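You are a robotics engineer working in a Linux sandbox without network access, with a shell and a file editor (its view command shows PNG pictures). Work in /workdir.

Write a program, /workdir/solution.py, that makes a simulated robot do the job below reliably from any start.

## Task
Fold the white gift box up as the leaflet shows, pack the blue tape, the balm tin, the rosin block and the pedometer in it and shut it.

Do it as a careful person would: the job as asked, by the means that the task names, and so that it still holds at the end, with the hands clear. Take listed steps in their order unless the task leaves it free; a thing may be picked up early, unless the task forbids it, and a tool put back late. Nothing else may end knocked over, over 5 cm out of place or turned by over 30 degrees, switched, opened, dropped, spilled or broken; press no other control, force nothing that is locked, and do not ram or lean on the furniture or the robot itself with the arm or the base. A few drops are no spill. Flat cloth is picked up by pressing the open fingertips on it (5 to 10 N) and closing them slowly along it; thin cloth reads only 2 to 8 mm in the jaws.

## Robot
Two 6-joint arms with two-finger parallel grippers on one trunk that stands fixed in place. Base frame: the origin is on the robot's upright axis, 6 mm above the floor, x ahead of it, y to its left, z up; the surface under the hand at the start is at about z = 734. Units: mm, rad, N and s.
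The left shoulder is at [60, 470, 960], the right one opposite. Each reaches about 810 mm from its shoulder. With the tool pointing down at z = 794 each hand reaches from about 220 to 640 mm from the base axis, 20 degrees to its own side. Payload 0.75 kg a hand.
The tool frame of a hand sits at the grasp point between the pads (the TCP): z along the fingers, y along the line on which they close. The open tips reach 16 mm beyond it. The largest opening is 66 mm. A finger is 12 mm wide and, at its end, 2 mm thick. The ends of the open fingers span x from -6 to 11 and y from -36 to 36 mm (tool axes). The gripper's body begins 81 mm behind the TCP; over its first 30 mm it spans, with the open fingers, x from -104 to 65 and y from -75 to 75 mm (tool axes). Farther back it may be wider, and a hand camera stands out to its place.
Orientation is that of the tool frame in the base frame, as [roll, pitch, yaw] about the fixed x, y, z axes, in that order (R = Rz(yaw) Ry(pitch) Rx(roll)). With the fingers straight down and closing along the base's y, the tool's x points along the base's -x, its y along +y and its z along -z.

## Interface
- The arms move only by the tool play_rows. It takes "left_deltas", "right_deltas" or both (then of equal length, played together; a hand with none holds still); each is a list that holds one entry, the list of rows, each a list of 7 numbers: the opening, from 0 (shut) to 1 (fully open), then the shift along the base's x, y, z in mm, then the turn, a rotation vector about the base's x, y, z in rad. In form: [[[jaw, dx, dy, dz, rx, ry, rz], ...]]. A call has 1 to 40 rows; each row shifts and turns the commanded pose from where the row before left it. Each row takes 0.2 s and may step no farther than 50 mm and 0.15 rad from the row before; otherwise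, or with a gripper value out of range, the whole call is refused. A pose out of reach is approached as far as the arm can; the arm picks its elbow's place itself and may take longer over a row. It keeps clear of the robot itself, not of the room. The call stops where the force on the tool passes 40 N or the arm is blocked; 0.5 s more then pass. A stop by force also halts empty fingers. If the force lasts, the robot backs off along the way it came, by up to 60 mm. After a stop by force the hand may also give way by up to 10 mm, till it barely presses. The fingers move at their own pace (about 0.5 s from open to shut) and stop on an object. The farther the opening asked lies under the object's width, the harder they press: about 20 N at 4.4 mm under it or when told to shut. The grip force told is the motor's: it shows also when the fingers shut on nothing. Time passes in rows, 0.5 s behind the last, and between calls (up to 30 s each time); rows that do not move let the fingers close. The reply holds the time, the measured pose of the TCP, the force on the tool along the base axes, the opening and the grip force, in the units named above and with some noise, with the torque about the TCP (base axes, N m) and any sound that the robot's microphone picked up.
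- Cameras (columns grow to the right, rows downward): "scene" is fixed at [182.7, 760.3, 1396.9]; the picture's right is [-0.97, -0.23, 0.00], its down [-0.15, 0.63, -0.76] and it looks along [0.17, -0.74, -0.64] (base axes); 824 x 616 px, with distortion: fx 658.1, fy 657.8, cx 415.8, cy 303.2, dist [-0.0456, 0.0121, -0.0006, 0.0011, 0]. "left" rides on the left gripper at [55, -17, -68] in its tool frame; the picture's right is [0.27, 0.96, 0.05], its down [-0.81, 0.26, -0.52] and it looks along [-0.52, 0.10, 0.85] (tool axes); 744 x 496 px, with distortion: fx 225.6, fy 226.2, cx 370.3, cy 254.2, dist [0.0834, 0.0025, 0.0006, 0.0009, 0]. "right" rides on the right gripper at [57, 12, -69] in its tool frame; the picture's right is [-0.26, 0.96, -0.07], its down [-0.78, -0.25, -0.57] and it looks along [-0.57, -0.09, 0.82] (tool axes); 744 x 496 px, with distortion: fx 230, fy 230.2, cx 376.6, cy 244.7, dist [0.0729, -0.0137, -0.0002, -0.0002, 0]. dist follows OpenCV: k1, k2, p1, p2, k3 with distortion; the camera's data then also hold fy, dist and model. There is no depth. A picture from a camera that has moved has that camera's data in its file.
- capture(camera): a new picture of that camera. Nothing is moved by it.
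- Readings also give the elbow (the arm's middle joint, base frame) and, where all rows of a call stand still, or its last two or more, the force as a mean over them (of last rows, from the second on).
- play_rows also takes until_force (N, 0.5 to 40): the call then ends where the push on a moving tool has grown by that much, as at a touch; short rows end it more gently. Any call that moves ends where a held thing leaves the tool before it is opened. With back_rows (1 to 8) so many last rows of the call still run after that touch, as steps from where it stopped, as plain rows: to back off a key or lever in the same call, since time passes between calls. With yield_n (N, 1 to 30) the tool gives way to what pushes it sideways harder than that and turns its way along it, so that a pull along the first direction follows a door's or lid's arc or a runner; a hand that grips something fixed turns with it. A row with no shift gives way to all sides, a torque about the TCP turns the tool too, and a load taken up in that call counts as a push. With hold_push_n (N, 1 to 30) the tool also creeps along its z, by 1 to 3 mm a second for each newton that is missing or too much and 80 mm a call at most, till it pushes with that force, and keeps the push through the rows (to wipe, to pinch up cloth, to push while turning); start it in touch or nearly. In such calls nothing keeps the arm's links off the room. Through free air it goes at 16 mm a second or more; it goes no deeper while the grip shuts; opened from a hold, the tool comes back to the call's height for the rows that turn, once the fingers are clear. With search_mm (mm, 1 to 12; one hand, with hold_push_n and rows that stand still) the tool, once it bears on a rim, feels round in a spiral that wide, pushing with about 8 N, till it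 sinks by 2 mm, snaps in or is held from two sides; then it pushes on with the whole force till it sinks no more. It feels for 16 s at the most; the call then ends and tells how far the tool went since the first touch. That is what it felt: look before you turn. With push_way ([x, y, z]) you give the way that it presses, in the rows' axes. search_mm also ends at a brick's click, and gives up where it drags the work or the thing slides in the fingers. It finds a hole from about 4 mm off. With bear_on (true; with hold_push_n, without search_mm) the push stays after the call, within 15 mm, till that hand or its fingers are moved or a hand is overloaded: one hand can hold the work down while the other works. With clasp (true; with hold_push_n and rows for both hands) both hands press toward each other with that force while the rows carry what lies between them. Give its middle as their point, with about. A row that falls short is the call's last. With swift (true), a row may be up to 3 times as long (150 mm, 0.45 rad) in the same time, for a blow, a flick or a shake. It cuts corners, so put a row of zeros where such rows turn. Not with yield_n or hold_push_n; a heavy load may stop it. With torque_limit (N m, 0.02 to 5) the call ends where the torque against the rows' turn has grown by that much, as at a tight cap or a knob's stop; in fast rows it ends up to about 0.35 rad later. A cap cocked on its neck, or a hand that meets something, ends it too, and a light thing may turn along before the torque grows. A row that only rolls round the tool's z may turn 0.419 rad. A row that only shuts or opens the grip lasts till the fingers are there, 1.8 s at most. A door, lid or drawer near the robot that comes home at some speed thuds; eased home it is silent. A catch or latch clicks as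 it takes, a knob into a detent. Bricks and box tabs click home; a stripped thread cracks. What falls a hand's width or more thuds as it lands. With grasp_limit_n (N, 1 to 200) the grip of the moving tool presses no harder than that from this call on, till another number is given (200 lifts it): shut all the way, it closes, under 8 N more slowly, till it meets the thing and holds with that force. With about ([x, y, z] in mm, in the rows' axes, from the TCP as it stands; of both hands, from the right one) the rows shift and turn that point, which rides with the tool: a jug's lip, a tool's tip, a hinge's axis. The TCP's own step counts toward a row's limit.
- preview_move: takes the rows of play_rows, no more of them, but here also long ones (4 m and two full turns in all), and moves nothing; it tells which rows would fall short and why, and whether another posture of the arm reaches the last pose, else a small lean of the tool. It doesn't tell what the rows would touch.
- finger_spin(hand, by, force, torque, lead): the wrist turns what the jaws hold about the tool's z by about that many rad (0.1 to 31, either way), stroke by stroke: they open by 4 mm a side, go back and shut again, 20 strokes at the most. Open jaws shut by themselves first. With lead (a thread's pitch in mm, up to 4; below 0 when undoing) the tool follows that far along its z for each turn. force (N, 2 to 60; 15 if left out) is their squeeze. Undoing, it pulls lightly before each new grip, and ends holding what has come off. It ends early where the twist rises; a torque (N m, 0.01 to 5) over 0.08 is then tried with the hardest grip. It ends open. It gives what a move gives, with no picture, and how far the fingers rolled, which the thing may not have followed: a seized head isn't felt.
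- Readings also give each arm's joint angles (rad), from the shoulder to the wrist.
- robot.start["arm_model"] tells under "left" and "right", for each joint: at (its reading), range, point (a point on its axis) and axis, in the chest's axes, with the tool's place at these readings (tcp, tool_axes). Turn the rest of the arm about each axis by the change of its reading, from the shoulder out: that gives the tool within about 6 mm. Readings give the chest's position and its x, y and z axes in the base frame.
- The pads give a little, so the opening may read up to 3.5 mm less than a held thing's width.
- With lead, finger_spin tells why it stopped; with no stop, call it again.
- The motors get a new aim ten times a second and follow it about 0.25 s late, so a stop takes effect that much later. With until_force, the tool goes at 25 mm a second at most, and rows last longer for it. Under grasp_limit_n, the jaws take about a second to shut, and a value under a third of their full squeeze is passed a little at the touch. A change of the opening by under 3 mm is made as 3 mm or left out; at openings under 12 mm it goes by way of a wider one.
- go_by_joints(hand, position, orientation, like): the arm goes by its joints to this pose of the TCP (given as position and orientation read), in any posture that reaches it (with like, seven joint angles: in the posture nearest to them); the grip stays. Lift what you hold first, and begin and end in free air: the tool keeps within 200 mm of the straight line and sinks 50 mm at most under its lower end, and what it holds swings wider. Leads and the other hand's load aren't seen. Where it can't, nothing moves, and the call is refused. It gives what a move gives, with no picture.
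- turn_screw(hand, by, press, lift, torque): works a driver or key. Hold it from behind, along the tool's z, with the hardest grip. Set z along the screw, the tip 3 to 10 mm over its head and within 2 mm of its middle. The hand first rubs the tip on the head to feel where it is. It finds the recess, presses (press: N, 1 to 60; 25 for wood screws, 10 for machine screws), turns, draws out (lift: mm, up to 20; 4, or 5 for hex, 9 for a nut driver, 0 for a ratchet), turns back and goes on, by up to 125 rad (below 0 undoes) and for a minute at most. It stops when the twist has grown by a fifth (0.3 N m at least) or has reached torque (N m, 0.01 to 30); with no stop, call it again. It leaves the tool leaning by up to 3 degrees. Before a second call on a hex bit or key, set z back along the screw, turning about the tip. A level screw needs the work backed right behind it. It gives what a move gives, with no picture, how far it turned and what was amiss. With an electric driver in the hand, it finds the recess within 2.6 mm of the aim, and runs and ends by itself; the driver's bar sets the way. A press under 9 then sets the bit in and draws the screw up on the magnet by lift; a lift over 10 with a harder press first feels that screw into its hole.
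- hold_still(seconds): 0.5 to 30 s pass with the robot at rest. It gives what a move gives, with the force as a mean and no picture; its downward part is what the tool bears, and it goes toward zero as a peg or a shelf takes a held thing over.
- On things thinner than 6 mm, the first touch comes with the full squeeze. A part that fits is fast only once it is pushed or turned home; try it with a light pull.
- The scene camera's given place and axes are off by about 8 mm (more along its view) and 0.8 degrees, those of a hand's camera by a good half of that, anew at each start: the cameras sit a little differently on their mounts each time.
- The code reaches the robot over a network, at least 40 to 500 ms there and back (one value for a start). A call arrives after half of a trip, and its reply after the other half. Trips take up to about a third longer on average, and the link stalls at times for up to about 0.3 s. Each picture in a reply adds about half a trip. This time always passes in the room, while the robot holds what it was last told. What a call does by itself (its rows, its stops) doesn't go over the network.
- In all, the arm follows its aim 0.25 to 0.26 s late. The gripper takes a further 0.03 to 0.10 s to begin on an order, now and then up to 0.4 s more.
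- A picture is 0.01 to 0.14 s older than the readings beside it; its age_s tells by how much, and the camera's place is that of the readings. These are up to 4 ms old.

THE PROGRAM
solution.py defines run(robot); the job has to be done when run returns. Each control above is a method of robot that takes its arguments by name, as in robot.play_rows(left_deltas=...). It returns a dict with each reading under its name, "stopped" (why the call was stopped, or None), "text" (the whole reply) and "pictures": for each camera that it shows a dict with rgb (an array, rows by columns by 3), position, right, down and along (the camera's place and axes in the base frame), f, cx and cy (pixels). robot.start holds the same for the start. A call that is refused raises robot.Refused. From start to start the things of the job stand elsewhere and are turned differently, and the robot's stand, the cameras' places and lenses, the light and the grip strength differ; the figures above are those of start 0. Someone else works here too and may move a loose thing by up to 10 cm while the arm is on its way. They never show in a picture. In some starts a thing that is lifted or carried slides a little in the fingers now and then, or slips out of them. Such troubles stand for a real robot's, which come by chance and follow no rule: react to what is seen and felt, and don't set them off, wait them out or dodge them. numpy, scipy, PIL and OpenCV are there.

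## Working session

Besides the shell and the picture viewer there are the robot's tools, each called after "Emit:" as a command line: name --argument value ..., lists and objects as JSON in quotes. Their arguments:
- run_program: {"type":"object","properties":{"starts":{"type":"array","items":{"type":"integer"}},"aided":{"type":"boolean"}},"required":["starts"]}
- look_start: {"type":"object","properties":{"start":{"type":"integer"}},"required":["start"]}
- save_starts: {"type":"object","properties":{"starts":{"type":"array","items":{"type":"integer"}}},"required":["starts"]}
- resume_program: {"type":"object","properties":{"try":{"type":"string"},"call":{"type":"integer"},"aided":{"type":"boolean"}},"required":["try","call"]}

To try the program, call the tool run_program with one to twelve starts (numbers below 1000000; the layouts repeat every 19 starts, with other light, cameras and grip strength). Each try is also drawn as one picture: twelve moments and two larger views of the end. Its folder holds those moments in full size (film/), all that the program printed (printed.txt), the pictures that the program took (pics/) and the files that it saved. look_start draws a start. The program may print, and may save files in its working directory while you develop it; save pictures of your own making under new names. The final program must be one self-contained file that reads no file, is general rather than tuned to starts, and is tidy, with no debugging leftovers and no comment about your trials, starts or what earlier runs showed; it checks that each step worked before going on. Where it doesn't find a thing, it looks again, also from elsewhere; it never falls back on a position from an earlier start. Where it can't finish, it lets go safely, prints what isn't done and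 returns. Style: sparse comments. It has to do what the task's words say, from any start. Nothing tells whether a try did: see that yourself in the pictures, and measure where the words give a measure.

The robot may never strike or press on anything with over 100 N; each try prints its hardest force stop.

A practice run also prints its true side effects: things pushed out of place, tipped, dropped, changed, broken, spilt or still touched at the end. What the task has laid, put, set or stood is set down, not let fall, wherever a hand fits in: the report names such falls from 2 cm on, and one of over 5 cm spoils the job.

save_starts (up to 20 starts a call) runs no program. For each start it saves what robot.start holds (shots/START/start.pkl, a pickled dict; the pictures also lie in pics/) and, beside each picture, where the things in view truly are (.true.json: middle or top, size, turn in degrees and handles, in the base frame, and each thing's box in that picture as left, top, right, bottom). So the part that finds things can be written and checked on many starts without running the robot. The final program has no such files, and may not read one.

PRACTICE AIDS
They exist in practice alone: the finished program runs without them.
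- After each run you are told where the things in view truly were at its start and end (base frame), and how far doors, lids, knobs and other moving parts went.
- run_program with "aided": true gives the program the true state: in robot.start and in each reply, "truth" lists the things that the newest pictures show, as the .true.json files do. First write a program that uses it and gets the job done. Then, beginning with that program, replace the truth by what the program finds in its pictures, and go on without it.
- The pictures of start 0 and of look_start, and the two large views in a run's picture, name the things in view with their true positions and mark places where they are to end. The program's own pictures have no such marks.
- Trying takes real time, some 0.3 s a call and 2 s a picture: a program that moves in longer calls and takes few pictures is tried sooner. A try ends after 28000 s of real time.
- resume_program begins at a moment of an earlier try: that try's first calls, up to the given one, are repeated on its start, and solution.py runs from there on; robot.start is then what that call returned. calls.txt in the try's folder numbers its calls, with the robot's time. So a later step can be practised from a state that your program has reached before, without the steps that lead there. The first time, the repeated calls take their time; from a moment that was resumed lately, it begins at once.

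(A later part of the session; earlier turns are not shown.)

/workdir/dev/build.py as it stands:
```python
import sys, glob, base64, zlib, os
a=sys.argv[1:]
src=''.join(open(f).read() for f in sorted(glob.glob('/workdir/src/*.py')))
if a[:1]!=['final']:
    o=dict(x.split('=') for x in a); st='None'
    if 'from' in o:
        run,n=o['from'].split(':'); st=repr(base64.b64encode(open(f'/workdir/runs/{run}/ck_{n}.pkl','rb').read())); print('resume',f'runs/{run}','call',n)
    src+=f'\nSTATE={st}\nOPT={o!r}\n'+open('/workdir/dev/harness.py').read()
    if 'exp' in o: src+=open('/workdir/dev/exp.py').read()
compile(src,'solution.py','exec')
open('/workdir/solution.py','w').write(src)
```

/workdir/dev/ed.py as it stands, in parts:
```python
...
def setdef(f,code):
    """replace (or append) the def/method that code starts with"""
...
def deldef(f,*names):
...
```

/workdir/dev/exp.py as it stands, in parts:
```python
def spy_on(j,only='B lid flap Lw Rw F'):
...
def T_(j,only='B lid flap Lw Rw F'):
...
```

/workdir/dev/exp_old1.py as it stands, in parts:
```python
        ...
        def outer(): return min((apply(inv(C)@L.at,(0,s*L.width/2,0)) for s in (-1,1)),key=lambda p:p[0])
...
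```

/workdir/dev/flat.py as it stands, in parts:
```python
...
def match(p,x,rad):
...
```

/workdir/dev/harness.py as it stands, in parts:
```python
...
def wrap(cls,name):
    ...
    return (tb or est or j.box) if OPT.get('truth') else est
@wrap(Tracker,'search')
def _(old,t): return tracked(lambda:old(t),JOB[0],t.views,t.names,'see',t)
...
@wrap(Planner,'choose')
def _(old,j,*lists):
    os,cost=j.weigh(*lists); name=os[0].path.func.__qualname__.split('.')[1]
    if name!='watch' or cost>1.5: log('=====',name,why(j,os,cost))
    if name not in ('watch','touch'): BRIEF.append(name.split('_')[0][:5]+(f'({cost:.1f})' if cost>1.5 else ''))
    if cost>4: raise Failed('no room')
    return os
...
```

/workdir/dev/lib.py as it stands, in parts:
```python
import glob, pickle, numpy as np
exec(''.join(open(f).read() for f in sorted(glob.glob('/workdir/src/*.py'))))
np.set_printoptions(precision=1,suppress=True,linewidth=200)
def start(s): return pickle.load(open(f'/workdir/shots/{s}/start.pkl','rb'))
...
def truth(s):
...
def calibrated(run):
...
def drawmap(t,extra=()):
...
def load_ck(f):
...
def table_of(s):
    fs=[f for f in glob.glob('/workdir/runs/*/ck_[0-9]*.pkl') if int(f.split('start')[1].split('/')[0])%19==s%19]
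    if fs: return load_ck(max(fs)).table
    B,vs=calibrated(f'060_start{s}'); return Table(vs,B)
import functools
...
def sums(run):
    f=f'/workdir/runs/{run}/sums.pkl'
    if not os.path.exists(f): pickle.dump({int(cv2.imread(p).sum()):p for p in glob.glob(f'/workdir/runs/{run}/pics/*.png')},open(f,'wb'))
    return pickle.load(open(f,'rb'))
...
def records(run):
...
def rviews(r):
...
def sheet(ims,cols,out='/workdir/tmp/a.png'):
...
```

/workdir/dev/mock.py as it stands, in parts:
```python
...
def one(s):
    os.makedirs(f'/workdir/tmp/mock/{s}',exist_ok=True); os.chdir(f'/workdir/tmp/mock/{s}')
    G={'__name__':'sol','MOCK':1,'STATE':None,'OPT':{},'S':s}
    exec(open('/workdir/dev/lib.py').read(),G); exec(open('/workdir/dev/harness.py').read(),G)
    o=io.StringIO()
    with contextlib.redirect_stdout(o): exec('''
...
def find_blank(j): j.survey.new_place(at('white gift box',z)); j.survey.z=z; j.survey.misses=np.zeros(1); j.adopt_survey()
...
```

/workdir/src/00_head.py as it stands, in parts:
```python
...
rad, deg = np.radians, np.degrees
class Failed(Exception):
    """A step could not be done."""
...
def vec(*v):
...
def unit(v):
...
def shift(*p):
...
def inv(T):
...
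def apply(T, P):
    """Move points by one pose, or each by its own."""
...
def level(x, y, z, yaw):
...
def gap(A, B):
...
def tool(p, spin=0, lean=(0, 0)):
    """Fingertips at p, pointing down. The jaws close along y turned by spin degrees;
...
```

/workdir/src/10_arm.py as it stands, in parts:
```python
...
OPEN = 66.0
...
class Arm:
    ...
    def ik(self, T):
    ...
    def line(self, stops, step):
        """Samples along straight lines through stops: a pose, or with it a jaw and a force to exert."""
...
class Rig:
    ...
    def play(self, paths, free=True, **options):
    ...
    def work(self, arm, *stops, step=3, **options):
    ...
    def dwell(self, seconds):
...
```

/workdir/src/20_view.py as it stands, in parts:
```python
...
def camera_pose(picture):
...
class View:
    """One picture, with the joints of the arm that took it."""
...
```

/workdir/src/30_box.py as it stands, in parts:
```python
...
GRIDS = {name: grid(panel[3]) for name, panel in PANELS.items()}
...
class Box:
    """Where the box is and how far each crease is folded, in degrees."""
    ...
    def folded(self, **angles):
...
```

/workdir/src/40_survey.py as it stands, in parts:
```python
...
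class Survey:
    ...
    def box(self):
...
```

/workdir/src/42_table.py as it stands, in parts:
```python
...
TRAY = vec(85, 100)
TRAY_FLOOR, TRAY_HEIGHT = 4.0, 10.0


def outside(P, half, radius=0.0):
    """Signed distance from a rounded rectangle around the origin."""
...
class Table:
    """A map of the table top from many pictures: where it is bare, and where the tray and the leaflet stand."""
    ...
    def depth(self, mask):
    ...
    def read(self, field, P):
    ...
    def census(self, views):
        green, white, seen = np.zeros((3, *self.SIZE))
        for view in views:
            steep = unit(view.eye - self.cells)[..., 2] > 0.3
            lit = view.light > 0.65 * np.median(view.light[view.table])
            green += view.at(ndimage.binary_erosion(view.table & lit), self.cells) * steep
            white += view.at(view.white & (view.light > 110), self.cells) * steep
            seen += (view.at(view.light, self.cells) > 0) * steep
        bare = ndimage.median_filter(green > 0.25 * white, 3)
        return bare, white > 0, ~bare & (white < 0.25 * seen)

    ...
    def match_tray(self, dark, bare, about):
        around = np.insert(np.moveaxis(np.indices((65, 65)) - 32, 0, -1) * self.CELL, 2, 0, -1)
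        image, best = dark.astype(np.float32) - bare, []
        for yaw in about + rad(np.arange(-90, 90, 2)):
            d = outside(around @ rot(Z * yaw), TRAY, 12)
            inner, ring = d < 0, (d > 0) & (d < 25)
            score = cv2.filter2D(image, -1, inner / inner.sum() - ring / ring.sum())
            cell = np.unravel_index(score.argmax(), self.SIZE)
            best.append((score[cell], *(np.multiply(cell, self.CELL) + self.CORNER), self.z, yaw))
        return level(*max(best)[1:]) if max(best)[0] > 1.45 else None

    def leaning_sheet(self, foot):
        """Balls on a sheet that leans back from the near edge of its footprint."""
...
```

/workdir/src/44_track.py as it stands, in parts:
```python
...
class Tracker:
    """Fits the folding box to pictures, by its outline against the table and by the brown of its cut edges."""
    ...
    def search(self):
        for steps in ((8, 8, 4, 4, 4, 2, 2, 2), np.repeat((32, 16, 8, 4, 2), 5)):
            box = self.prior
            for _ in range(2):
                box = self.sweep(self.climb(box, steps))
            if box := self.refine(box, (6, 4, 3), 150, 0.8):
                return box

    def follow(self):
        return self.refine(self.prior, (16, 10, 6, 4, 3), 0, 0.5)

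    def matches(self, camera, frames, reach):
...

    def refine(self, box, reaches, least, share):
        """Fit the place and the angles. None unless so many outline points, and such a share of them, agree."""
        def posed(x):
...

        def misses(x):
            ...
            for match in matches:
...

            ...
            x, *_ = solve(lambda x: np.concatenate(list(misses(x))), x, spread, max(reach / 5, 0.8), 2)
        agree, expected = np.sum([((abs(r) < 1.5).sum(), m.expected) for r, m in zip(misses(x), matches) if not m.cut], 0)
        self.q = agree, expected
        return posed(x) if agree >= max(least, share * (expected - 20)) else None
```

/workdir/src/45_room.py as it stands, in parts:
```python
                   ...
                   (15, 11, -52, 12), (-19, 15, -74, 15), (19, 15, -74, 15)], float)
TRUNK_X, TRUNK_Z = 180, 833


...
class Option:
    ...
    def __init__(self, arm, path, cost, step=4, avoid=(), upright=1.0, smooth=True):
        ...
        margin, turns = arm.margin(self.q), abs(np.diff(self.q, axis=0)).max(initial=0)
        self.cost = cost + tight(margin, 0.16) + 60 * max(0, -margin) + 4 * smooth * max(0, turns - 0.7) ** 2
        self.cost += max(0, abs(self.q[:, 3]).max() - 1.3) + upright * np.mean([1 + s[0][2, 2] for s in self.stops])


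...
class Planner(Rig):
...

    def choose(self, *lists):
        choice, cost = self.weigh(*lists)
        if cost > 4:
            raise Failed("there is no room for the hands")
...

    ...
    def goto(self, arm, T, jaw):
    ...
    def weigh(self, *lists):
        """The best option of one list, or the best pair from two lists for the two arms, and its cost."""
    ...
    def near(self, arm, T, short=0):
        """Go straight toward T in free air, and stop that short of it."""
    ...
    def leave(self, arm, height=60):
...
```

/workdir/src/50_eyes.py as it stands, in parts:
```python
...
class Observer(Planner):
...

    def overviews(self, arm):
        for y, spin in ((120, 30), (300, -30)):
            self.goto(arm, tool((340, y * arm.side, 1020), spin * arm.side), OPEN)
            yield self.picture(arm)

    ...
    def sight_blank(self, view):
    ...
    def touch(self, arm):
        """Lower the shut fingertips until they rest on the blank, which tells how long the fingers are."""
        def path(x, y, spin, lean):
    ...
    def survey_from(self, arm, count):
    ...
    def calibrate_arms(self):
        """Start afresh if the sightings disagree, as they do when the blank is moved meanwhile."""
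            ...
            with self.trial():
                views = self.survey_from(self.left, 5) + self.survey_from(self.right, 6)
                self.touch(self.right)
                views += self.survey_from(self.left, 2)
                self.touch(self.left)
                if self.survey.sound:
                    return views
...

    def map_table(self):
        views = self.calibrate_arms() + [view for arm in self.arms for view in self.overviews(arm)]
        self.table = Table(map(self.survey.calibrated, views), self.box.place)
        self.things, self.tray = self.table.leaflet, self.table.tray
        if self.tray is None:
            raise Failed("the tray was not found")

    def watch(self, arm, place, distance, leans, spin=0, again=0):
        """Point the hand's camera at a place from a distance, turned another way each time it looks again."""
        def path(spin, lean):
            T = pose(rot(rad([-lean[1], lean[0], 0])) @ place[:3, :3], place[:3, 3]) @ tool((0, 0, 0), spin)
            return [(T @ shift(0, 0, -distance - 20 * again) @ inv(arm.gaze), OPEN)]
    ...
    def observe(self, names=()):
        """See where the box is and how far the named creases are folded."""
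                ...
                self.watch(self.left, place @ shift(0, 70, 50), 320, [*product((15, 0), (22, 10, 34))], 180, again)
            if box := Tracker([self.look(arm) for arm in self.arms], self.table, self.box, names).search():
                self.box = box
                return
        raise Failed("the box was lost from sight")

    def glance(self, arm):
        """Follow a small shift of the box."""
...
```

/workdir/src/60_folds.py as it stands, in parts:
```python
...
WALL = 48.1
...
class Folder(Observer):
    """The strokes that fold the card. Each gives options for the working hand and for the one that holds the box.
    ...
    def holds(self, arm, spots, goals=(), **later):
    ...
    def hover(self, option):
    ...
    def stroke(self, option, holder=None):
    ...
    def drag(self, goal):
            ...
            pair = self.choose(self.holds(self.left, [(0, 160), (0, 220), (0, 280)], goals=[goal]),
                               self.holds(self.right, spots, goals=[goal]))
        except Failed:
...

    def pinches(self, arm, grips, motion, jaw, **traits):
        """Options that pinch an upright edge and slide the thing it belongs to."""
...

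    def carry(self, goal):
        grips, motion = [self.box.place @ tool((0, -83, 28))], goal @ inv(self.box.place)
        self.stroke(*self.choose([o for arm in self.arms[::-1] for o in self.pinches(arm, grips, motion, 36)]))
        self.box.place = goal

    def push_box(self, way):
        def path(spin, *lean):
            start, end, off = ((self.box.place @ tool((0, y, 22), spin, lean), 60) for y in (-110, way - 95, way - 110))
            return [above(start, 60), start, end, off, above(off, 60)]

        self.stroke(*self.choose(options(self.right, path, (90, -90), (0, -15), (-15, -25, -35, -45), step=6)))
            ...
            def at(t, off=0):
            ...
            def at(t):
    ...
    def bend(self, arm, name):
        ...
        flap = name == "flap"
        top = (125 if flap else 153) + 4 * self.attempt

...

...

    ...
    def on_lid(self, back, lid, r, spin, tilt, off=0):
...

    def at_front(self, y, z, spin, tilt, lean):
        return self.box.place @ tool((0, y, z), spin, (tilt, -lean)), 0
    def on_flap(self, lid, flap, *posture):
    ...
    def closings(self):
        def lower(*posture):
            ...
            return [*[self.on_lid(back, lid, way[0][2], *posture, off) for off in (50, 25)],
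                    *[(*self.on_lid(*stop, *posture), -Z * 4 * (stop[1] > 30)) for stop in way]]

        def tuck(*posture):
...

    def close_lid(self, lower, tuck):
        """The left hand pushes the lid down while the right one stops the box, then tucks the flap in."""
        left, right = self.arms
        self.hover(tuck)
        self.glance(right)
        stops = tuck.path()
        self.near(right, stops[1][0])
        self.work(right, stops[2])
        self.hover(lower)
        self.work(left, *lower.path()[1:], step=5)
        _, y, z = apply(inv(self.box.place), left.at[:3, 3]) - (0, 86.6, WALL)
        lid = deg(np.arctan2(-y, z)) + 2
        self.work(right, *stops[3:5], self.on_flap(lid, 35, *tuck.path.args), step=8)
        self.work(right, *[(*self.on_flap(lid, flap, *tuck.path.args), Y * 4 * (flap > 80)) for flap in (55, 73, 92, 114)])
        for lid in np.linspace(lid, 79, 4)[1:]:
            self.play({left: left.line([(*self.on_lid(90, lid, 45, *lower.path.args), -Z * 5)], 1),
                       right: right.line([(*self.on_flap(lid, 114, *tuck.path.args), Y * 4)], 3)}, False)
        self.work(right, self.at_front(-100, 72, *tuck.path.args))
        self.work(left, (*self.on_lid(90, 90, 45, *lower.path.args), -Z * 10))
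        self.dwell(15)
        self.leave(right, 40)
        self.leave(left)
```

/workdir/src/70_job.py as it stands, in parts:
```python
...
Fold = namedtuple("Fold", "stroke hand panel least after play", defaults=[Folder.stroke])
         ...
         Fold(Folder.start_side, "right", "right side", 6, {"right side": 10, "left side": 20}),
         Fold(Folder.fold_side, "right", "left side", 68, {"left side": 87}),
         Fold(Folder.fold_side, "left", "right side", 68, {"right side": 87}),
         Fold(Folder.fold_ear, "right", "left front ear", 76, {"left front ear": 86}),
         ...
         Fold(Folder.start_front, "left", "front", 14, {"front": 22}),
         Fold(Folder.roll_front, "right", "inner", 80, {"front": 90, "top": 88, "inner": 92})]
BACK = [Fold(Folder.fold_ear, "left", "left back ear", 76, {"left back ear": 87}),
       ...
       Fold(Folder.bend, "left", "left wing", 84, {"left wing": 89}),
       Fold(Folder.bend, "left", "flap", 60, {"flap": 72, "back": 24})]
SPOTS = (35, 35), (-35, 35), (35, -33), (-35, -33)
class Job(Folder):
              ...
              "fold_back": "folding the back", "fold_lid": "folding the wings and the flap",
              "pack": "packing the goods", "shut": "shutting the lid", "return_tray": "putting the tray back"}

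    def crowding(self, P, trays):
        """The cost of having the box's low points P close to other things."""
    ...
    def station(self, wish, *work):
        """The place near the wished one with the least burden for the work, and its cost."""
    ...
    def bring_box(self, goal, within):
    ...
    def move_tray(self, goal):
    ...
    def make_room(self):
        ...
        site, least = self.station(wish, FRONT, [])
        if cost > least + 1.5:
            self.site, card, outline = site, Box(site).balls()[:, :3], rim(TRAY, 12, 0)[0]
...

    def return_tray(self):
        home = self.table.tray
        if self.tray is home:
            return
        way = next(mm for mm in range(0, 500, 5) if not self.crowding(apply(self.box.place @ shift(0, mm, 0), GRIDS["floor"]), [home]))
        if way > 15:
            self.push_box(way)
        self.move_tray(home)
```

View /workdir/tmp/a.png

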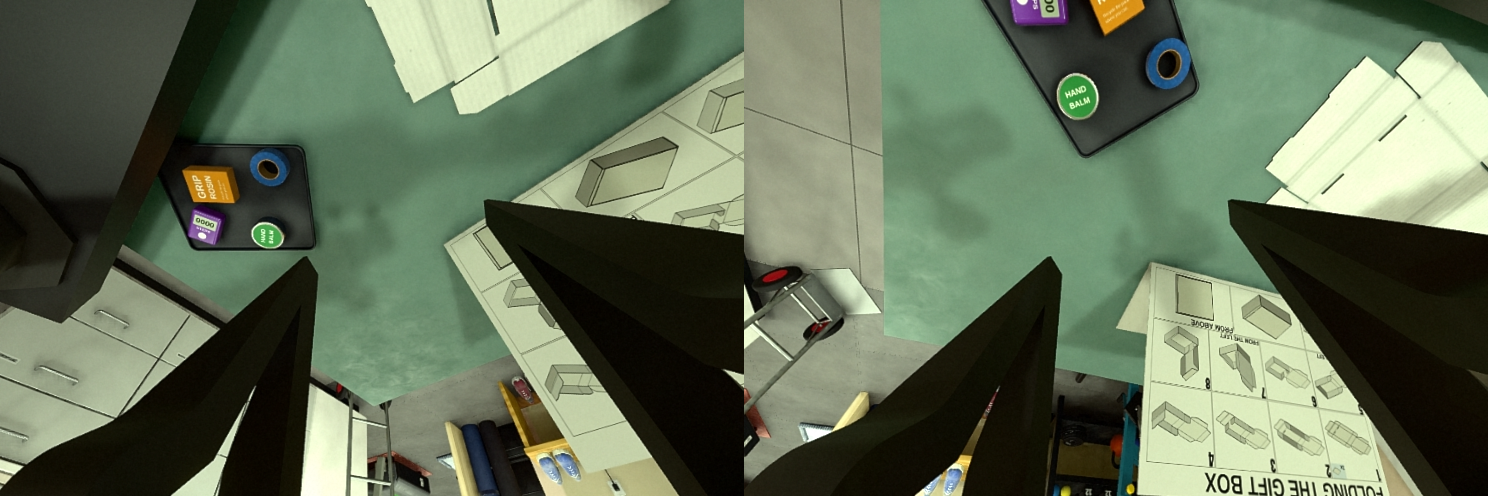

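```bash
cd /workdir && dev/p <<'E'
sub('src/42_table.py','''        return bare, white > 0, ~bare & (white < 0.25 * seen)''','''        return bare, white > 0, ~bare & (white < 0.25 * seen) & (self.cells[..., 0] > TRUNK_X)''',
'''if max(best)[0] > 1.45 else None''','''if max(best)[0] > 1.3 else None''',
'''TRAY_FLOOR, TRAY_HEIGHT = 4.0, 10.0
''','''TRAY_FLOOR = 4.0
TRUNK_X, TRUNK_Z = 180, 833
''')
sub('src/45_room.py','''TRUNK_X, TRUNK_Z = 180, 833
''','','60 * max(0, -margin)','200 * max(0, -margin)',
'''    def choose(self, *lists):
        choice, cost = self.weigh(*lists)
        if cost > 4:''','''    def choose(self, *lists, limit=4):
        choice, cost = self.weigh(*lists)
        if cost > limit:''')
sub('dev/harness.py','def _(old,j,*lists):','def _(old,j,*lists,limit=4):','if cost>4: raise','if cost>limit: raise')
sub('src/50_eyes.py','''                views = self.survey_from(self.left, 5) + self.survey_from(self.right, 6)
                self.touch(self.right)
                views += self.survey_from(self.left, 2)
                self.touch(self.left)
''','''                views = self.survey_from(self.left, 5) + self.survey_from(self.right, 6) + self.survey_from(self.left, 2)
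                for arm in self.arms:
                    self.touch(arm)
''',
'''    def overviews(self, arm):
        for y, spin in ((120, 30), (300, -30)):
            self.goto(arm, tool((340, y * arm.side, 1020), spin * arm.side), OPEN)''','''    def overviews(self, arm, x=340):
        for y, spin in ((120, 30), (300, -30)):
            self.goto(arm, tool((x, y * arm.side, 1020), spin * arm.side), OPEN)''')
setdef('src/50_eyes.py','''
    def map_table(self):
        views = self.calibrate_arms()
        for x in (340, 410, 290):
            views += [view for arm in self.arms for view in self.overviews(arm, x)]
            self.table = Table(map(self.survey.calibrated, views), self.box.place)
            self.things, self.tray = self.table.leaflet, self.table.tray
            if self.tray is not None:
                return
        raise Failed("the tray was not found")
''')
deldef('src/60_folds.py','push_box')
sub('src/60_folds.py','''self.holds(self.right, spots, goals=[goal]))''','''self.holds(self.right, spots, goals=[goal]), limit=2)''',
'top = (125 if flap else 153)','top = (106 if flap else 153)',
'''    def at_front(self''','''    def astride_lid(self, lid, spin, tilt, lean=35):
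        """One finger on the lid, and the other behind the back wall, where it keeps the box from sliding."""
        p = (inv(self.box.place) @ self.on_lid(90, lid, 45, spin, tilt)[0])[:3, 3]
        jaw = (86 - p[1]) / np.cos(rad(35))
        return self.box.place @ tool(p, spin, (tilt, lean)) @ shift(0, jaw / 2 * np.cos(rad(spin)), 0), jaw

    def at_front(self''',
'''                    *[(*self.on_lid(*stop, *posture), -Z * 4 * (stop[1] > 30)) for stop in way]]''','''                    *[(*self.on_lid(*stop, *posture), -Z * 4 * (stop[1] > 30)) for stop in way],
                    *[(*self.astride_lid(64, *posture, lean), -Z * 4) for lean in (14, 24, 35)]]''')
setdef('src/60_folds.py','''
    def close_lid(self, lower, tuck):
        """The left hand pushes the lid down while the right one stops the box, then tucks the flap in."""
        def press(lid, force):
            return *self.astride_lid(lid, *lower.path.args), -Z * force

        def push(lid, flap):
            return *self.on_flap(lid, flap, *tuck.path.args), Y * 4 * (flap > 80)

        left, right = self.arms
        self.hover(tuck)
        self.glance(right)
        stops = tuck.path()
        self.near(right, stops[1][0])
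        self.work(right, stops[2])
        self.hover(lower)
        self.work(left, *lower.path()[1:], step=5)
        tips = apply(inv(self.box.place) @ left.at, np.outer((-0.5, 0.5), Y * left.width))
        _, y, z = tips[tips[:, 1].argmin()] - (0, 86.6, WALL)
        lid = deg(np.arctan2(-y, z)) + 2
        self.work(right, *stops[3:5], push(lid, 30), step=8)
        self.work(right, *[push(lid, flap) for flap in (55, 73, 92, 114)])
        for lid in np.linspace(lid, 79, 4)[1:]:
            self.play({left: left.line([press(lid, 5)], 1), right: right.line([push(lid, 114)], 3)}, False)
        self.work(right, self.at_front(-100, 72, *tuck.path.args))
        self.work(left, press(90, 13))
        self.dwell(15)
        self.leave(right, 40)
        self.leave(left, 80)
''')
sub('src/70_job.py','''"flap", 60, {"flap": 72, "back": 24})''','''"flap", 48, {"flap": 60, "back": 24})''',
'''"shut": "shutting the lid", "return_tray": "putting the tray back"}''','''"return_tray": "putting the tray back", "shut": "shutting the lid"}''')
setdef('src/70_job.py','''
    def return_tray(self):
        home = self.table.tray
        if self.tray is home:
            return
        self.observe(("back", "lid"))
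        wishes = [shift(0, mm, 0) @ self.box.place for mm in range(0, 400, 10)]
        wish = min(wishes, key=lambda T: self.crowding(apply(T, GRIDS["floor"]), [home]))
        self.site, _ = self.station(wish, [], [home], [self.closings])
        self.bring_box(self.site, 10)
        self.move_tray(home)
''')
sub('dev/lib.py','''    B,vs=calibrated(f'060_start{s}'); return Table(vs,B)''','''    if os.path.exists(f'/workdir/runs/060_start{s}'): B,vs=calibrated(f'060_start{s}'); return Table(vs,B)
    tr=truth(s); t=Table.__new__(Table); t.z=tr['white gift box']['centre'][2]-1.5; at=lambda n:level(*tr[n]['centre'][:2],t.z,rad(tr[n]['yaw']))
    t.cells=np.insert(np.moveaxis(np.indices(t.SIZE),0,-1)*t.CELL+t.CORNER,2,t.z,-1); t.tray=at('gift goods tray'); t.to_edge=np.full(t.SIZE,99.)
    foot=outside(apply(inv(at('gift box leaflet')@shift(0,60,0)),t.cells),vec(215,132))<0 if 'gift box leaflet' in tr else outside(apply(inv(at('white gift box')@shift(362,100,0)),t.cells),vec(132,215))<0
    t.to_things=t.depth(~foot); t.leaflet=t.leaning_sheet(t.cells[foot]); return t''')
E
cat > tmp/s6.py <<'E'
exec(open('/workdir/dev/lib.py').read().replace("open(f).read() for","open(f).read().replace('        return level(*max(best)[1:]) if max','        print(max(best)); return level(*max(best)[1:]) if max') for"))
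import sys
for run in sys.argv[1:]:
    class R: start=start(int(run.split('start')[1])%19)
    j=Job(R); vs=[]
    for f in sorted(glob.glob(f'/workdir/runs/{run}/pics/*.png'))[3:21]:
        d=json.load(open(f[:-3]+'json')); arm=getattr(j,f[:-4].split('_')[-1],None)
        if arm: arm.q=arm.ik(camera_pose(d)@inv(arm.bracket))
        v=View({**d,'rgb':cv2.imread(f)[...,::-1]},arm)
        if not j.box: j.picture=lambda *a:v; j.find_blank()
        elif len(vs)<13: j.sight_blank(v)
        if arm: vs.append(v)
    t=Table(map(j.survey.calibrated,vs),j.box.place); sheet([drawmap(t)],1)
E
python3 tmp/s6.py 066_start1; time python3 dev/mock.py 1 3 5 9 15 10 11 12 16 17
```

```text
(np.float32(1.4718977), np.float64(275.0), np.float64(-330.0), np.float64(735.5835289867346), np.float64(-0.8726646259971648))
1: [382,80,8 c3.1] [382,80,8 c3.1] holds start start fold fold fold fold start roll [430,55,3 c3.4] pinch fold fold [430,65,6 c2.2] raise(2.2) [390,45,20 c0.8] pinch bend bend bend trans trans trans trans closi DONE calls 412
3: [382,100,8 c2.8] [382,80,11 c2.2] holds start start fold fold fold fold start roll [430,35,9 c3.0] pinch fold fold [440,35,12 c2.0] raise(2.1) [390,45,20 c0.7] pinch bend bend bend trans trans trans trans closi DONE calls 410
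5: [382,80,14 c57.4] [382,80,11 c2.0] pinch holds(25.2) holds start start fold fold fold fold start roll [430,55,9 c3.0] pinch fold fold [440,55,9 c2.0] raise(2.0) [390,45,20 c0.6] pinch bend bend bend trans trans trans trans [390,215,20 c0.5] pinch(49.7) !#402 no room! pinch(49.7) !#404 no room! pinch(49.7) !#406 no room! pinch(49.7) !#408 no room! pinch pinch(49.7) !#423 no room! pinch(49.7) !#425 no room! pinch(49.7) !#427 no room! pinch(49.7) !#429 no room! [480,165,20 c9.5] pinch(49.7) !#431 no room! pinch(49.7) !#433 no room! pinch(49.7) !#435 no room! pinch(49.7) !#437 no room! [480,165,20 c9.5] pinch(49.7) !#439 no room! pinch(49.7) !#441 no room! pinch(49.7) !#443 no room! pinch(49.7) !#445 no room! [480,165,20 c9.5] pinch(49.7) !#447 no room! pinch(49.7) !#449 no room! pinch(49.7) !#451 no room! pinch(49.7) !#453 no room! closi DONE calls 478
9: [392,100,5 c9.8] [402,90,8 c3.5] pinch holds(13.5) holds start start fold fold fold fold start roll [430,55,9 c3.0] pinch fold fold [440,55,9 c2.0] raise(2.0) [390,45,20 c0.6] pinch bend bend bend trans trans trans trans [420,45,20 c0.5] pinch pinch closi DONE calls 446
15: [392,120,8 c48.6] [402,90,8 c8.1] pinch holds(19.0) holds [432,130,17 c1.0] holds start [412,130,8 c1.0] holds start fold fold [382,130,8 c0.7] holds fold fold start [402,100,17 c1.3] holds(1.5) roll [430,45,9 c3.0] pinch fold fold [430,45,12 c2.0] raise(2.1) [420,45,29 c0.5] pinch bend bend bend trans trans trans trans [450,155,20 c0.9] pinch(49.7) !#451 no room! pinch(49.7) !#453 no room! pinch(49.7) !#455 no room! pinch(49.7) !#457 no room! pinch pinch(49.7) !#471 no room! pinch(49.7) !#473 no room! pinch(49.7) !#475 no room! pinch(49.7) !#477 no room! [420,135,20 c2.0] pinch(2.8) closi DONE calls 513
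10: [392,100,11 c3.6] [382,80,11 c2.1] pinch holds start start fold fold fold fold start roll [430,45,6 c3.1] pinch fold fold [440,45,9 c2.1] raise(2.1) [390,45,20 c0.6] pinch bend bend bend trans trans trans trans [420,45,20 c0.5] pinch pinch closi DONE calls 442
11: [392,100,-1 c8.1] [392,100,-1 c8.1] holds [392,160,-1 c0.9] holds start [382,140,8 c0.8] holds start fold fold fold [352,140,8 c0.7] holds fold start [362,100,8 c1.1] holds(1.7) roll [400,35,1 c3.2] pinch fold fold [400,35,3 c2.3] raise(2.4) [390,45,20 c0.6] pinch bend bend bend trans trans trans trans closi DONE calls 476
12: [392,120,8 c14.3] [382,80,11 c1.9] pinch holds start start fold fold fold fold start roll [430,45,12 c3.1] pinch fold fold [430,45,12 c2.0] raise(2.0) [390,45,20 c0.6] pinch bend bend bend trans trans trans trans [390,65,20 c0.8] pinch pinch closi DONE calls 445
16: [382,80,11 c1.8] [382,80,11 c1.8] holds start start fold fold fold fold start roll [430,55,9 c3.0] pinch fold fold [440,55,9 c2.0] raise(2.0) [390,45,20 c0.6] pinch bend bend bend trans trans trans trans closi DONE calls 413
17: [382,90,11 c1.9] [382,90,11 c1.9] holds start start fold fold fold fold start roll [430,55,9 c3.0] pinch fold fold [440,55,9 c2.0] raise(2.0) [390,45,20 c0.6] pinch bend bend bend trans trans trans trans closi DONE calls 412
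real	3m35.123s
user	7m1.018s
sys	0m1.799s
```

```bash
cd /workdir && dev/p <<'E'
setdef('src/60_folds.py','''
    def carry(self, goal):
        """Slide the box by its double front wall, or by its near side where that is out of reach."""
        def by(grip, cost):
            return [option for arm in self.arms[::-1] for option in self.pinches(
                arm, [self.box.place @ grip], goal @ inv(self.box.place), 36, cost=lambda *_: cost)]

        self.stroke(*self.choose(by(tool((0, -83, 28)), 0) + by(tool((-81.5, -20, 28), 90), 1)))
        self.box.place = goal
''')
sub('src/70_job.py','cost > least + 1.5','cost > least + 2.5')
E
python3 dev/mock.py 5 15; python3 dev/build.py from=066_start9:681 exp=e2
```

```text
5: [382,80,14 c57.4] [382,80,11 c2.0] pinch holds(25.2) holds start start fold fold fold fold start roll [430,55,9 c3.0] pinch fold fold [440,55,9 c2.0] raise(2.0) [390,45,20 c0.6] pinch bend bend bend trans trans trans trans [390,215,20 c0.5] pinch pinch closi DONE calls 451
15: [392,120,8 c48.6] [402,90,8 c8.1] pinch holds(19.0) holds [432,130,17 c1.0] holds start [412,130,8 c1.0] holds start fold fold [382,130,8 c0.7] holds fold fold start [402,100,17 c1.3] holds(1.5) roll [430,45,9 c3.0] pinch fold fold [430,45,12 c2.0] raise(2.1) [420,45,29 c0.5] pinch bend bend bend trans trans trans trans [450,155,20 c0.9] pinch pinch closi DONE calls 501
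resume runs/066_start9 call 681
```

```bash
cd /workdir && sq(){ sed -E 's/Ls=.* B=/B=/; s/w0F/F/g; s/ +/ /g'; }; grep -E "^#(5[78][0-9]|59[0-9]|60[0-9]|6[89][0-9]|70[0-9]) " runs/066_start4/log.txt | grep -vE "^#[0-9]+ +[lr]\(" | sq | cut -c1-150; grep -n "bend cost" runs/066_start9/log.txt | cut -c1-60; ls runs/066_start9 | grep ck_5; python3 dev/trv.py 2 066_start4:590:607
```

```text
#570 see (382,8,19) B=42 lid=8 Lw=88 Rw=89 flap=-20 | err [4.5 1.3] 0.4 Lf-8 T+8 I-8 flap-3 q 457 529
#570 >> [387,9,11 c0.5]
#570 1s
#570 ===== pinches cost 0.00 | r j1 0.31 room 72 [0,0]
#572 glance (382,8,19) B=42 lid=8 Lw=90 Rw=89 flap=-20 | err [ 2.7 -0.1] 0.0 Rf-5 T+8 I-8 flap-3 q 39 50
#584 see (382,8,10) B=42 lid=9 Lw=88 Rw=89 flap=-20 | err [4.3 1.3] 0.6 Lf-8 Rf-6 T+8 I-8 q 414 459
#584 ===== bend cost 0.37 | l j2 0.12 room 86 [180,90] | r j1 0.17 room 89 [(0,-30),-90,(0,0)] | apart 14
#586 glance (382,8,11) B=42 lid=9 Lw=89 Rw=90 flap=-22 | err [3.9 1.5] 0.2 Lf-8 Rf-6 T+8 I-8 q 121 129
#590 glance (382,8,11) B=42 lid=9 Lw=89 Rw=90 flap=-20 | LOST q 30 102
#590 >> !#590 the box has moved!
#590 trial > fold > stroke > glance
#601 see (382,8,11) B=42 lid=9 Lw=88 Rw=89 flap=-20 | err [4.4 1.7] 0.2 Lf-8 Rf-6 T+8 I-8 q 415 467
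#601 ===== bend cost 1.23 | l j4 0.10 room 76 [180,90] | r j1 0.17 room 89 [(0,-30),-90,(0,0)] | apart 2
#603 glance (382,9,11) B=42 lid=9 Lw=89 Rw=90 flap=-20 | err [3.9 1.6] 0.2 Lf-8 Rf-6 T+8 I-8 q 117 125
#607 glance (383,9,11) B=42 lid=9 Lw=89 Rw=90 flap=-20 | LOST q 31 92
#607 >> !#607 the box has moved!
#607 trial > fold > stroke > glance
#682 rosin block False 434,41,751,-177,0
#684 rosin block 432,47,5 434,41,751,-177,0
#690 see (401,4,5) B=24 lid=11 Lw=88 Rw=89 flap=78 | err [3.5 1.1] 0.4 Lf-8 T+9 I-8 q 524 565
#692 balm tin 320,-188,0 317,-191,752,-71,0
#692 blue tape 301,-295,0 298,-297,752,178,0
#692 pedometer 406,-282,-55 402,-285,751,-56,0
#692 ===== transfers cost 0.03 | r j1 0.17 room 40 [0,-15,0]
#694 balm tin 414,-216,0 413,-220,752,-72,0
#694 >> !#694 the balm tin has moved!
#694 trial > pack > transfer
#699 balm tin 413,-216,0 413,-220,752,-72,0
#704 see (400,4,5) B=24 lid=11 Lw=88 Rw=89 flap=78 | err [3.4 1. ] 0.1 Lf-8 Rf-8 T+9 I-8 q 520 576
#706 balm tin 416,-217,-0 413,-220,752,-72,0
#706 blue tape 301,-296,-0 298,-297,752,178,0
#706 pedometer 406,-282,-55 402,-285,751,-56,0
#706 ===== transfers cost 0.03 | r j1 0.17 room 78 [40,-15,0]
#708 balm tin 414,-217,-0 413,-220,752,-72,0
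302:#511 ===== bend cost 0.04 | l j4 0.17 room 89 [180,28] |
318:#534 ===== bend cost 1.42 | l j2 -0.00 room 33 [0,147] |
336:#559 ===== bend cost 0.91 | l j4 0.02 room 72 [180,105] 
ck_506.pkl
ck_529.pkl
ck_554.pkl
ck_579.pkl
ck_588.pkl
590 None | true Ls=90 Rs=90 Lf=90 Rf=90 Lb=87 Rb=90 F=90 T=79 I=100 B=42 lid=9 Lw=89 Rw=90 flap=-20 30 102
607 None | true Ls=90 Rs=90 Lf=90 Rf=90 Lb=87 Rb=90 F=90 T=79 I=100 B=42 lid=9 Lw=89 Rw=90 flap=-20 31 92
```

View /workdir/tmp/a.png

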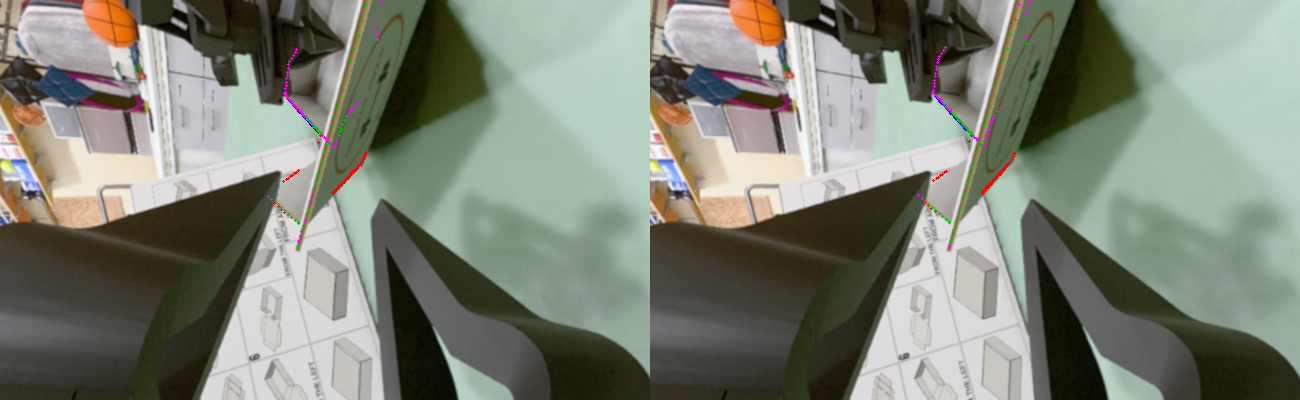

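```bash
cd /workdir && dev/p <<'E'
sub('src/44_track.py','''            if box := self.refine(box, (6, 4, 3), 150, 0.8):
                return box
''','''            box, outline, _, expected = self.refine(box, (6, 4, 3))
            if outline >= max(150, 0.8 * (expected - 20)):
                return box
''','''        return self.refine(self.prior, (16, 10, 6, 4, 3), 0, 0.5)
''','''        box, outline, cuts, expected = self.refine(self.prior, (16, 10, 6, 4, 3))
        return box if outline + cuts / 2 >= 0.5 * (expected - 20) else None
''','''    def refine(self, box, reaches, least, share):
        """Fit the place and the angles. None unless so many outline points, and such a share of them, agree."""''','''    def refine(self, box, reaches):
        """Fit place and angles. Also counts the outline and cut points that agree, and the outline points in view."""''',
'''        agree, expected = np.sum([((abs(r) < 1.5).sum(), m.expected) for r, m in zip(misses(x), matches) if not m.cut], 0)
        self.q = agree, expected
        return posed(x) if agree >= max(least, share * (expected - 20)) else None
''','''        agree = [(abs(r) < 1.5).sum() for r in misses(x)]
        return posed(x), sum(agree[::2]), sum(agree[1::2]), sum(match.expected for match in matches[::2])
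''')
q='''
_refine=Tracker.refine
def _r(t,*a):
    r=_refine(t,*a); t.q=tuple(map(int,r[1:])); return r
Tracker.refine=_r
'''
open('/workdir/dev/lib.py','a').write(q)
sub('dev/harness.py',"@wrap(Tracker,'search')","""@wrap(Tracker,'refine')
def _(old,t,*a):
    r=old(t,*a); t.q=r[1:]; return r
@wrap(Tracker,'search')""")
E
cat > tmp/s7.py <<'E'
exec(open('/workdir/dev/lib.py').read())
import sys
rng=np.random.default_rng(0); A=[];B=[]
for run in sys.argv[1:]:
    tab=load_ck(glob.glob(f'/workdir/runs/{run}/ck_*')[0]).table
    for r in records(run):
        if r['kind']!='glance': continue
        vs=rviews(r); T=Tracker(vs,tab,r['prior']); T.follow(); f=lambda q:(q[0]+q[1]/2)/max(q[2]-20,1); A.append((round(f(T.q),2),r['n'],*T.q))
        d=unit(rng.normal(size=2))*rng.uniform(40,100); T.prior=Box(shift(*d,0)@r['prior'].place,r['prior'].angles); e=T.follow()
        B.append((round(f(T.q),2),r['n'],*T.q,e and round(gap(e.place,r['prior'].place)[0])))
print(len(A),sorted(A)[:8]); print(sorted(B)[-10:])
E
python3 tmp/s7.py 066_start4 066_start9; python3 dev/trk.py see 3 066_start2 066_start4 066_start7 066_start9 066_start15 | grep -E "s-?[0-9]|LOST|b-?[0-9]|B|w[0-9]|flap|mean" | sed -E 's/\[.*\]//' | tr '\n' ';'
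```

```text
86 [(0.83, 590, 30, 76, 102), (0.92, 607, 31, 71, 92), (0.93, 106, 241, 1, 281), (0.95, 247, 173, 15, 211), (0.96, 146, 231, 2, 262), (0.96, 181, 252, 0, 283), (0.96, 188, 245, 3, 278), (0.98, 68, 241, 2, 268)]
[(0.2, 94, 3, 0, 35, None), (0.21, 257, 21, 8, 138, None), (0.24, 192, 13, 0, 75, None), (0.25, 211, 64, 0, 278, None), (0.28, 459, 46, 0, 184, None), (0.3, 368, 53, 5, 204, None), (0.41, 634, 44, 0, 128, None), (0.6, 642, 10, 29, 61, 47), (0.69, 688, 23, 24, 71, 63), (0.85, 607, 26, 35, 71, 42)]
2 249  Lb-14+13 544 59 611;2 273  Lb-14+13 Rb-13+14 564 147 608;2 293  Lb-14+13 Rb-13+14 558 162 629;2 313  Lb-14+13 Rb-13+15 494 146 541;2 335  Lb-14+12 Rb-13+16 492 155 553;2 358  Lb-14+12 Rb-13+16 462 162 529;2 376  Lb-14+12 Rb-13+16 494 186 564;2 396  Rb-13+16 495 164 553;2 421  Lb-14+11 Rb-13+16 499 191 575;2 449  Lf90-8 Rf90-7 Lb-14+10 Rb-13+15 552 139 610;2 465  Lf90-7 Rf90-7 Lb-14+10 Rb-13+15 547 139 585;4 250  Lb-11+11 507 109 600;4 271  Rb-13+14 497 158 584;4 289  Lb-11+10 Rb-13+14 489 211 573;4 309  Lb-11+10 Rb-13+15 486 167 548;4 328  Lb-11+9 Rb-13+15 457 181 536;4 348  Lb-11+9 Rb-13+15 450 172 550;4 366  Rb-13+15 455 179 533;4 390  Lb-11+8 Rb-13+15 462 190 553;4 419  Lb-11+7 Rb-13+15 473 132 525;4 433  Lf90-6 Rb-13+15 426 134 481;7 234  Lb-13+13 571 87 621;7 256  Rb-12+12 568 160 637;7 274  Lb-13+12 Rb-12+12 471 142 532;7 293  Lb-13+11 Rb-12+11 497 159 577;7 313  Lb-13+11 Rb-12+11 507 174 568;7 332  Lb-13+10 Rb-12+11 512 183 562;7 352  Lb-13+10 Rb-12+10 518 196 570;7 376  Lb-13+9 Rb-12+10 497 196 593;7 402  Lb-13+8 Rb-12+9 572 157 620;7 415  Lb-13+7 Rb-12+9 508 155 556;9 245  Lb-16+16 470 73 566;9 266  Rb-13+14 513 152 570;9 284  Lb-16+15 Rb-13+14 473 164 527;9 304  Lb-16+15 Rb-13+14 383 164 435;9 321  Lb-16+15 Rb-13+13 421 168 479;9 341  Rb-13+14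 438 166 493;9 366  Lb-16+15 Rb-13+14 391 171 483;9 395  Lf90-8 Rf90-7 Lb-16+14 Rb-13+13 435 129 492;9 411  Lf90-8 Rf90-7 Rb-13+14 510 138 604;15 598  Lb-14+14 568 104 614;15 622  Rb-11+11 576 195 664;15 643  Lb-13+14 Rb-11+10 500 199 545;15 662  Lb-13+13 Rb-11+10 460 217 528;15 682  Rb-11+9 436 182 496;15 701  Rb-11+9 422 199 474;15 719  Rb-11+8 401 185 490;15 736  Rb-11+7 403 202 480;15 762  Lb-13+12 Rb-11+6 425 194 513;15 804  Lf90-7 Rf90-7 Lb-13+11 583 181 645;199 mean ;
```

```bash
cd /workdir && dev/p <<'E'
sub('src/44_track.py','cuts / 2','cuts / 3')
sub('src/50_eyes.py','''.search():
                self.box = box
''','''.search():
                hidden = {"left front ear": 90, "right front ear": 90} if box.angles["inner"] > 70 else {}
                self.box = box.folded(**hidden)
''')
sub('src/70_job.py','"top": 88, "inner": 92','"top": 82, "inner": 97',
'''{"left side": 87}),
         Fold(Folder.fold_side, "left", "right side", 68, {"right side": 87}),''','''{"left side": 87, "left back ear": -12}),
         Fold(Folder.fold_side, "left", "right side", 68, {"right side": 87, "right back ear": -12}),''')
E
cat >> dev/exp.py <<'E'
def e3(j):
    @wrap(Job,'close_lid')
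    def _(old,j,*a):
        spy_on(j)
        try: old(j,*a)
        finally: del j.play
        j.dwell(30); T_(j); j.dwell(30); T_(j)
E
python3 dev/build.py from=066_start9:554 exp=e3
```

```text
resume runs/066_start9 call 554
```

Emit:
resume_program --try "runs/066_start9" --call 554 --aided true

```text
start 9: the program ran to its end; ended at 2118 s after 233 calls; force stops 0; side effects: none; picture: runs/067_start9/film.png
truly, at the start (base frame, mm): white gift box middle [429.0, 254.0, 751.0], turned 0.0 degrees; blue tape middle [442.0, -130.0, 763.0], turned -52.0 degrees; white gift box inside top [429.0, 255.0, 752.0], turned 0.0 degrees; balm tin middle [513.0, -124.0, 763.0], turned 15.0 degrees; rosin block middle [498.0, -207.0, 763.0], turned 172.0 degrees; pedometer middle [568.0, -216.0, 762.0], turned 77.0 degrees; white gift box left front ear middle [324.0, 141.0, 751.0], turned to -0.0 degrees (shut 90.0, open 0.0); white gift box front wall middle [429.0, 143.0, 751.0], turned to -0.0 degrees (shut 90.0, open 0.0); white gift box wall top middle [429.0, 116.0, 751.0], turned to -0.0 degrees (shut 90.0, open 0.0); white gift box inner wall middle [429.0, 89.0, 751.0], turned to 0.0 degrees (shut 90.0, open 0.0); white gift box left side middle [324.0, 254.0, 751.0], turned to 0.0 degrees (shut 90.0, open 0.0); white gift box right front ear middle [535.0, 141.0, 751.0], turned to -0.0 degrees (shut 90.0, open 0.0); white gift box left back ear middle [324.0, 364.0, 751.0], turned to 0.0 degrees (shut 90.0, open 0.0); white gift box right side middle [535.0, 254.0, 751.0], turned to 0.0 degrees (shut 90.0, open 0.0); white gift box back wall middle [429.0, 365.0, 751.0], turned to -0.0 degrees (shut 90.0, open 0.0); gift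 goods tray middle [508.0, -170.0, 754.0], turned -162.0 degrees
truly, at the end (base frame, mm): white gift box inside top [406.0, 23.0, 752.0], turned 18.0 degrees; white gift box back wall middle [380.0, 105.0, 775.0], turned to 87.5 degrees (shut 90.0, open 0.0); white gift box right back ear middle [433.0, 118.0, 775.0], turned to 89.6 degrees (shut 90.0, open 0.0); white gift box wall top middle [433.0, -58.0, 799.0], turned to 80.8 degrees (shut 90.0, open 0.0); gift goods tray middle [511.0, -170.0, 754.0], turned -161.0 degrees; white gift box lid middle [405.0, 28.0, 795.0], turned to 94.8 degrees (shut 90.0, open 0.0); white gift box front wall middle [434.0, -61.0, 775.0], turned to 89.5 degrees (shut 90.0, open 0.0); white gift box inner wall middle [432.0, -54.0, 776.0], turned to 98.3 degrees (shut 90.0, open 0.0); white gift box right lid wing middle [479.0, 50.0, 777.0], turned to 88.4 degrees (shut 90.0, open 0.0); white gift box left lid wing middle [332.0, 2.0, 777.0], turned to 88.0 degrees (shut 90.0, open 0.0); white gift box right side middle [485.0, 47.0, 775.0], turned to 89.6 degrees (shut 90.0, open 0.0); white gift box left side middle [330.0, -4.0, 775.0], turned to 90.1 degrees (shut 90.0, open 0.0)
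truly, parts that move: white gift box left front ear turns from 90 (shut) to 0 (open) degrees: -0 at the start, -32.7 to 144.7 on the way, 89.6 at the end; white gift box front wall turns from 90 (shut) to 0 (open) degrees: -0 at the start, -0 to 90.6 on the way, 89.5 at the end; white gift box wall top turns from 90 (shut) to 0 (open) degrees: -0 at the start, -0 to 98 on the way, 80.8 at the end; white gift box inner wall turns from 90 (shut) to 0 (open) degrees: 0 at the start, 0 to 111.4 on the way, 98.3 at the end; white gift box left side turns from 90 (shut) to 0 (open) degrees: 0 at the start, 0 to 147.8 on the way, 90.1 at the end; white gift box right front ear turns from 90 (shut) to 0 (open) degrees: -0 at the start, -29.3 to 144.6 on the way, 89.6 at the end; white gift box left back ear turns from 90 (shut) to 0 (open) degrees: 0 at the start, -32.7 to 149.1 on the way, 89.4 at the end; white gift box right side turns from 90 (shut) to 0 (open) degrees: 0 at the start, 0 to 147.1 on the way, 89.6 at the end
[390,45,20 c0.0] bend trans trans trans trans [411,26,18 c0.6] pinch pinch closi DONE
```

```bash
cd /workdir && sq(){ sed -E 's/Ls=.* B=/B=/; s/w0F/F/g; s/ +/ /g; s/F=.. //; s/Lw=.*Rw=..//'; }; grep -E "see|>>" runs/067_start9/log.txt | head -3 | sq; sed -n '/######## shut/,$p' runs/067_start9/log.txt | grep -v "^#[0-9]* *r(" | head -36 | sq
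```

```text
#554 >> [390,45,20 c0.0]
#559 see (381,33,19) B=42 lid=9  flap=-18 | err [2.1 0.9] 0.2 Lf-10 Rf-10 T+7 I-7 flap-5 q 412 265 486
#587 see (378,28,18) B=29 lid=11  flap=62 | err [2.3 0.8] 0.4 T+7 I-7 q 392 303 458
#718 ######## shut
#723 see (408,25,19) B=27 lid=11  flap=62 | err [2.1 1. ] 0.5 T+7 I-6 q 483 307 592
#723 ===== closings cost 0.46 | l j2 0.12 room 30 [0,15] | r j1 0.31 room 58 [0,0,48] | apart 109
#726 TRUE ('408,25,19', 'B=41? lid=11?  flap=62')
#727 glance (408,25,19) B=28 lid=9  flap=62 | err [1.2 0.6] 0.5 T+7 I-6 q 74 62 88
#730 TRUE ('407,25,19', 'B=41? lid=11? ? flap=62')
#733 TRUE ('407,25,19', 'B=41? lid=11? ? flap=62')
#737 TRUE ('407,25,19', 'B=41? lid=11  flap=62')
#738 l(-1,143,161.0)e(1,76,105)F(-47,-271,-214)12 r(1,-90,41.8)e(1,-0,-0)F(-0,0,0)17
#739 l(-3,69,52.4)e(-2,2,-3)w48F(-0,-3,-2)13 r(1,-90,41.7)e(1,-1,-0)F(-1,0,0)18
#741 TRUE ('407,25,19', 'B=90 lid=68  flap=61')
#742 l(-3,69,52.2)e(-1,3,-3)w48F(-0,-2,-2)12 r(-0,-89,112.2)e(-0,-0,0)F(-0,0,0)17
#744 TRUE ('407,25,19', 'B=90 lid=68  flap=61')
#745 l(-2,70,51.5)e(-1,4,-4)w48F(-1,-4,-3)11 r(5,-70,90.3)e(5,-4,3)F(0,7,-3)19
#747 TRUE ('407,25,19', 'B=85 lid=75  flap=89')
#748 l(-2,69,45.8)e(-0,3,-4)w51F(-1,-1,-3)13 r(4,-72,77.9)e(4,-4,2)F(0,7,-2)7
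#750 TRUE ('407,26,18', 'B=86 lid=80  flap=91')
#751 l(-2,68,42.8)e(-0,3,-4)w52F(-1,-2,-3)17 r(5,-74,66.8)e(5,-4,2)F(-0,8,-1)8
#753 TRUE ('407,26,18', 'B=86 lid=84  flap=91')
#754 l(-2,68,40.0)e(-0,3,-3)w52F(-1,-2,-4)16 r(4,-75,55.4)e(4,-5,2)F(0,8,-2)7
#756 TRUE ('407,26,19', 'B=87 lid=87  flap=91')
#757 l(-2,68,39.9)e(-0,3,-3)w52F(-1,-1,-3)15 r(0,-100,70.0)e(0,-0,-2)F(-1,-1,1)19
#759 TRUE ('407,26,19', 'B=87 lid=87  flap=90')
#760 l(-2,68,32.2)e(-0,4,-3)w55F(-1,-2,-13)16 r(-0,-100,70.0)e(-0,-0,-2)F(-1,-1,1)18
#762 TRUE ('406,26,19', 'B=88 lid=94  flap=85')
#764 l(-2,67,32.2)e(-0,4,-3)w55F(-1,-2,-12)17 r(1,-100,109.4)e(1,0,-3)F(0,-1,1)9
#766 TRUE ('406,26,19', 'B=88 lid=94  flap=85')
#768 l(-2,64,113.0)e(0,1,-2)w54F(-0,1,2)8
#770 TRUE ('406,26,19', 'B=88 lid=95  flap=85')
#774 TRUE ('406,26,19', 'B=88 lid=95  flap=85')
#777 TRUE ('406,26,19', 'B=88 lid=95  flap=85')
#781 see (407,26,19) B=88 lid=95  flap=85 | LOST q 510 164 661
#785 see (406,26,18) B=88 lid=95  flap=85 | err [1.8 1.3] 0.2 T+7 I-6 lid-4 q 613 161 692
#787 >> DONE
```

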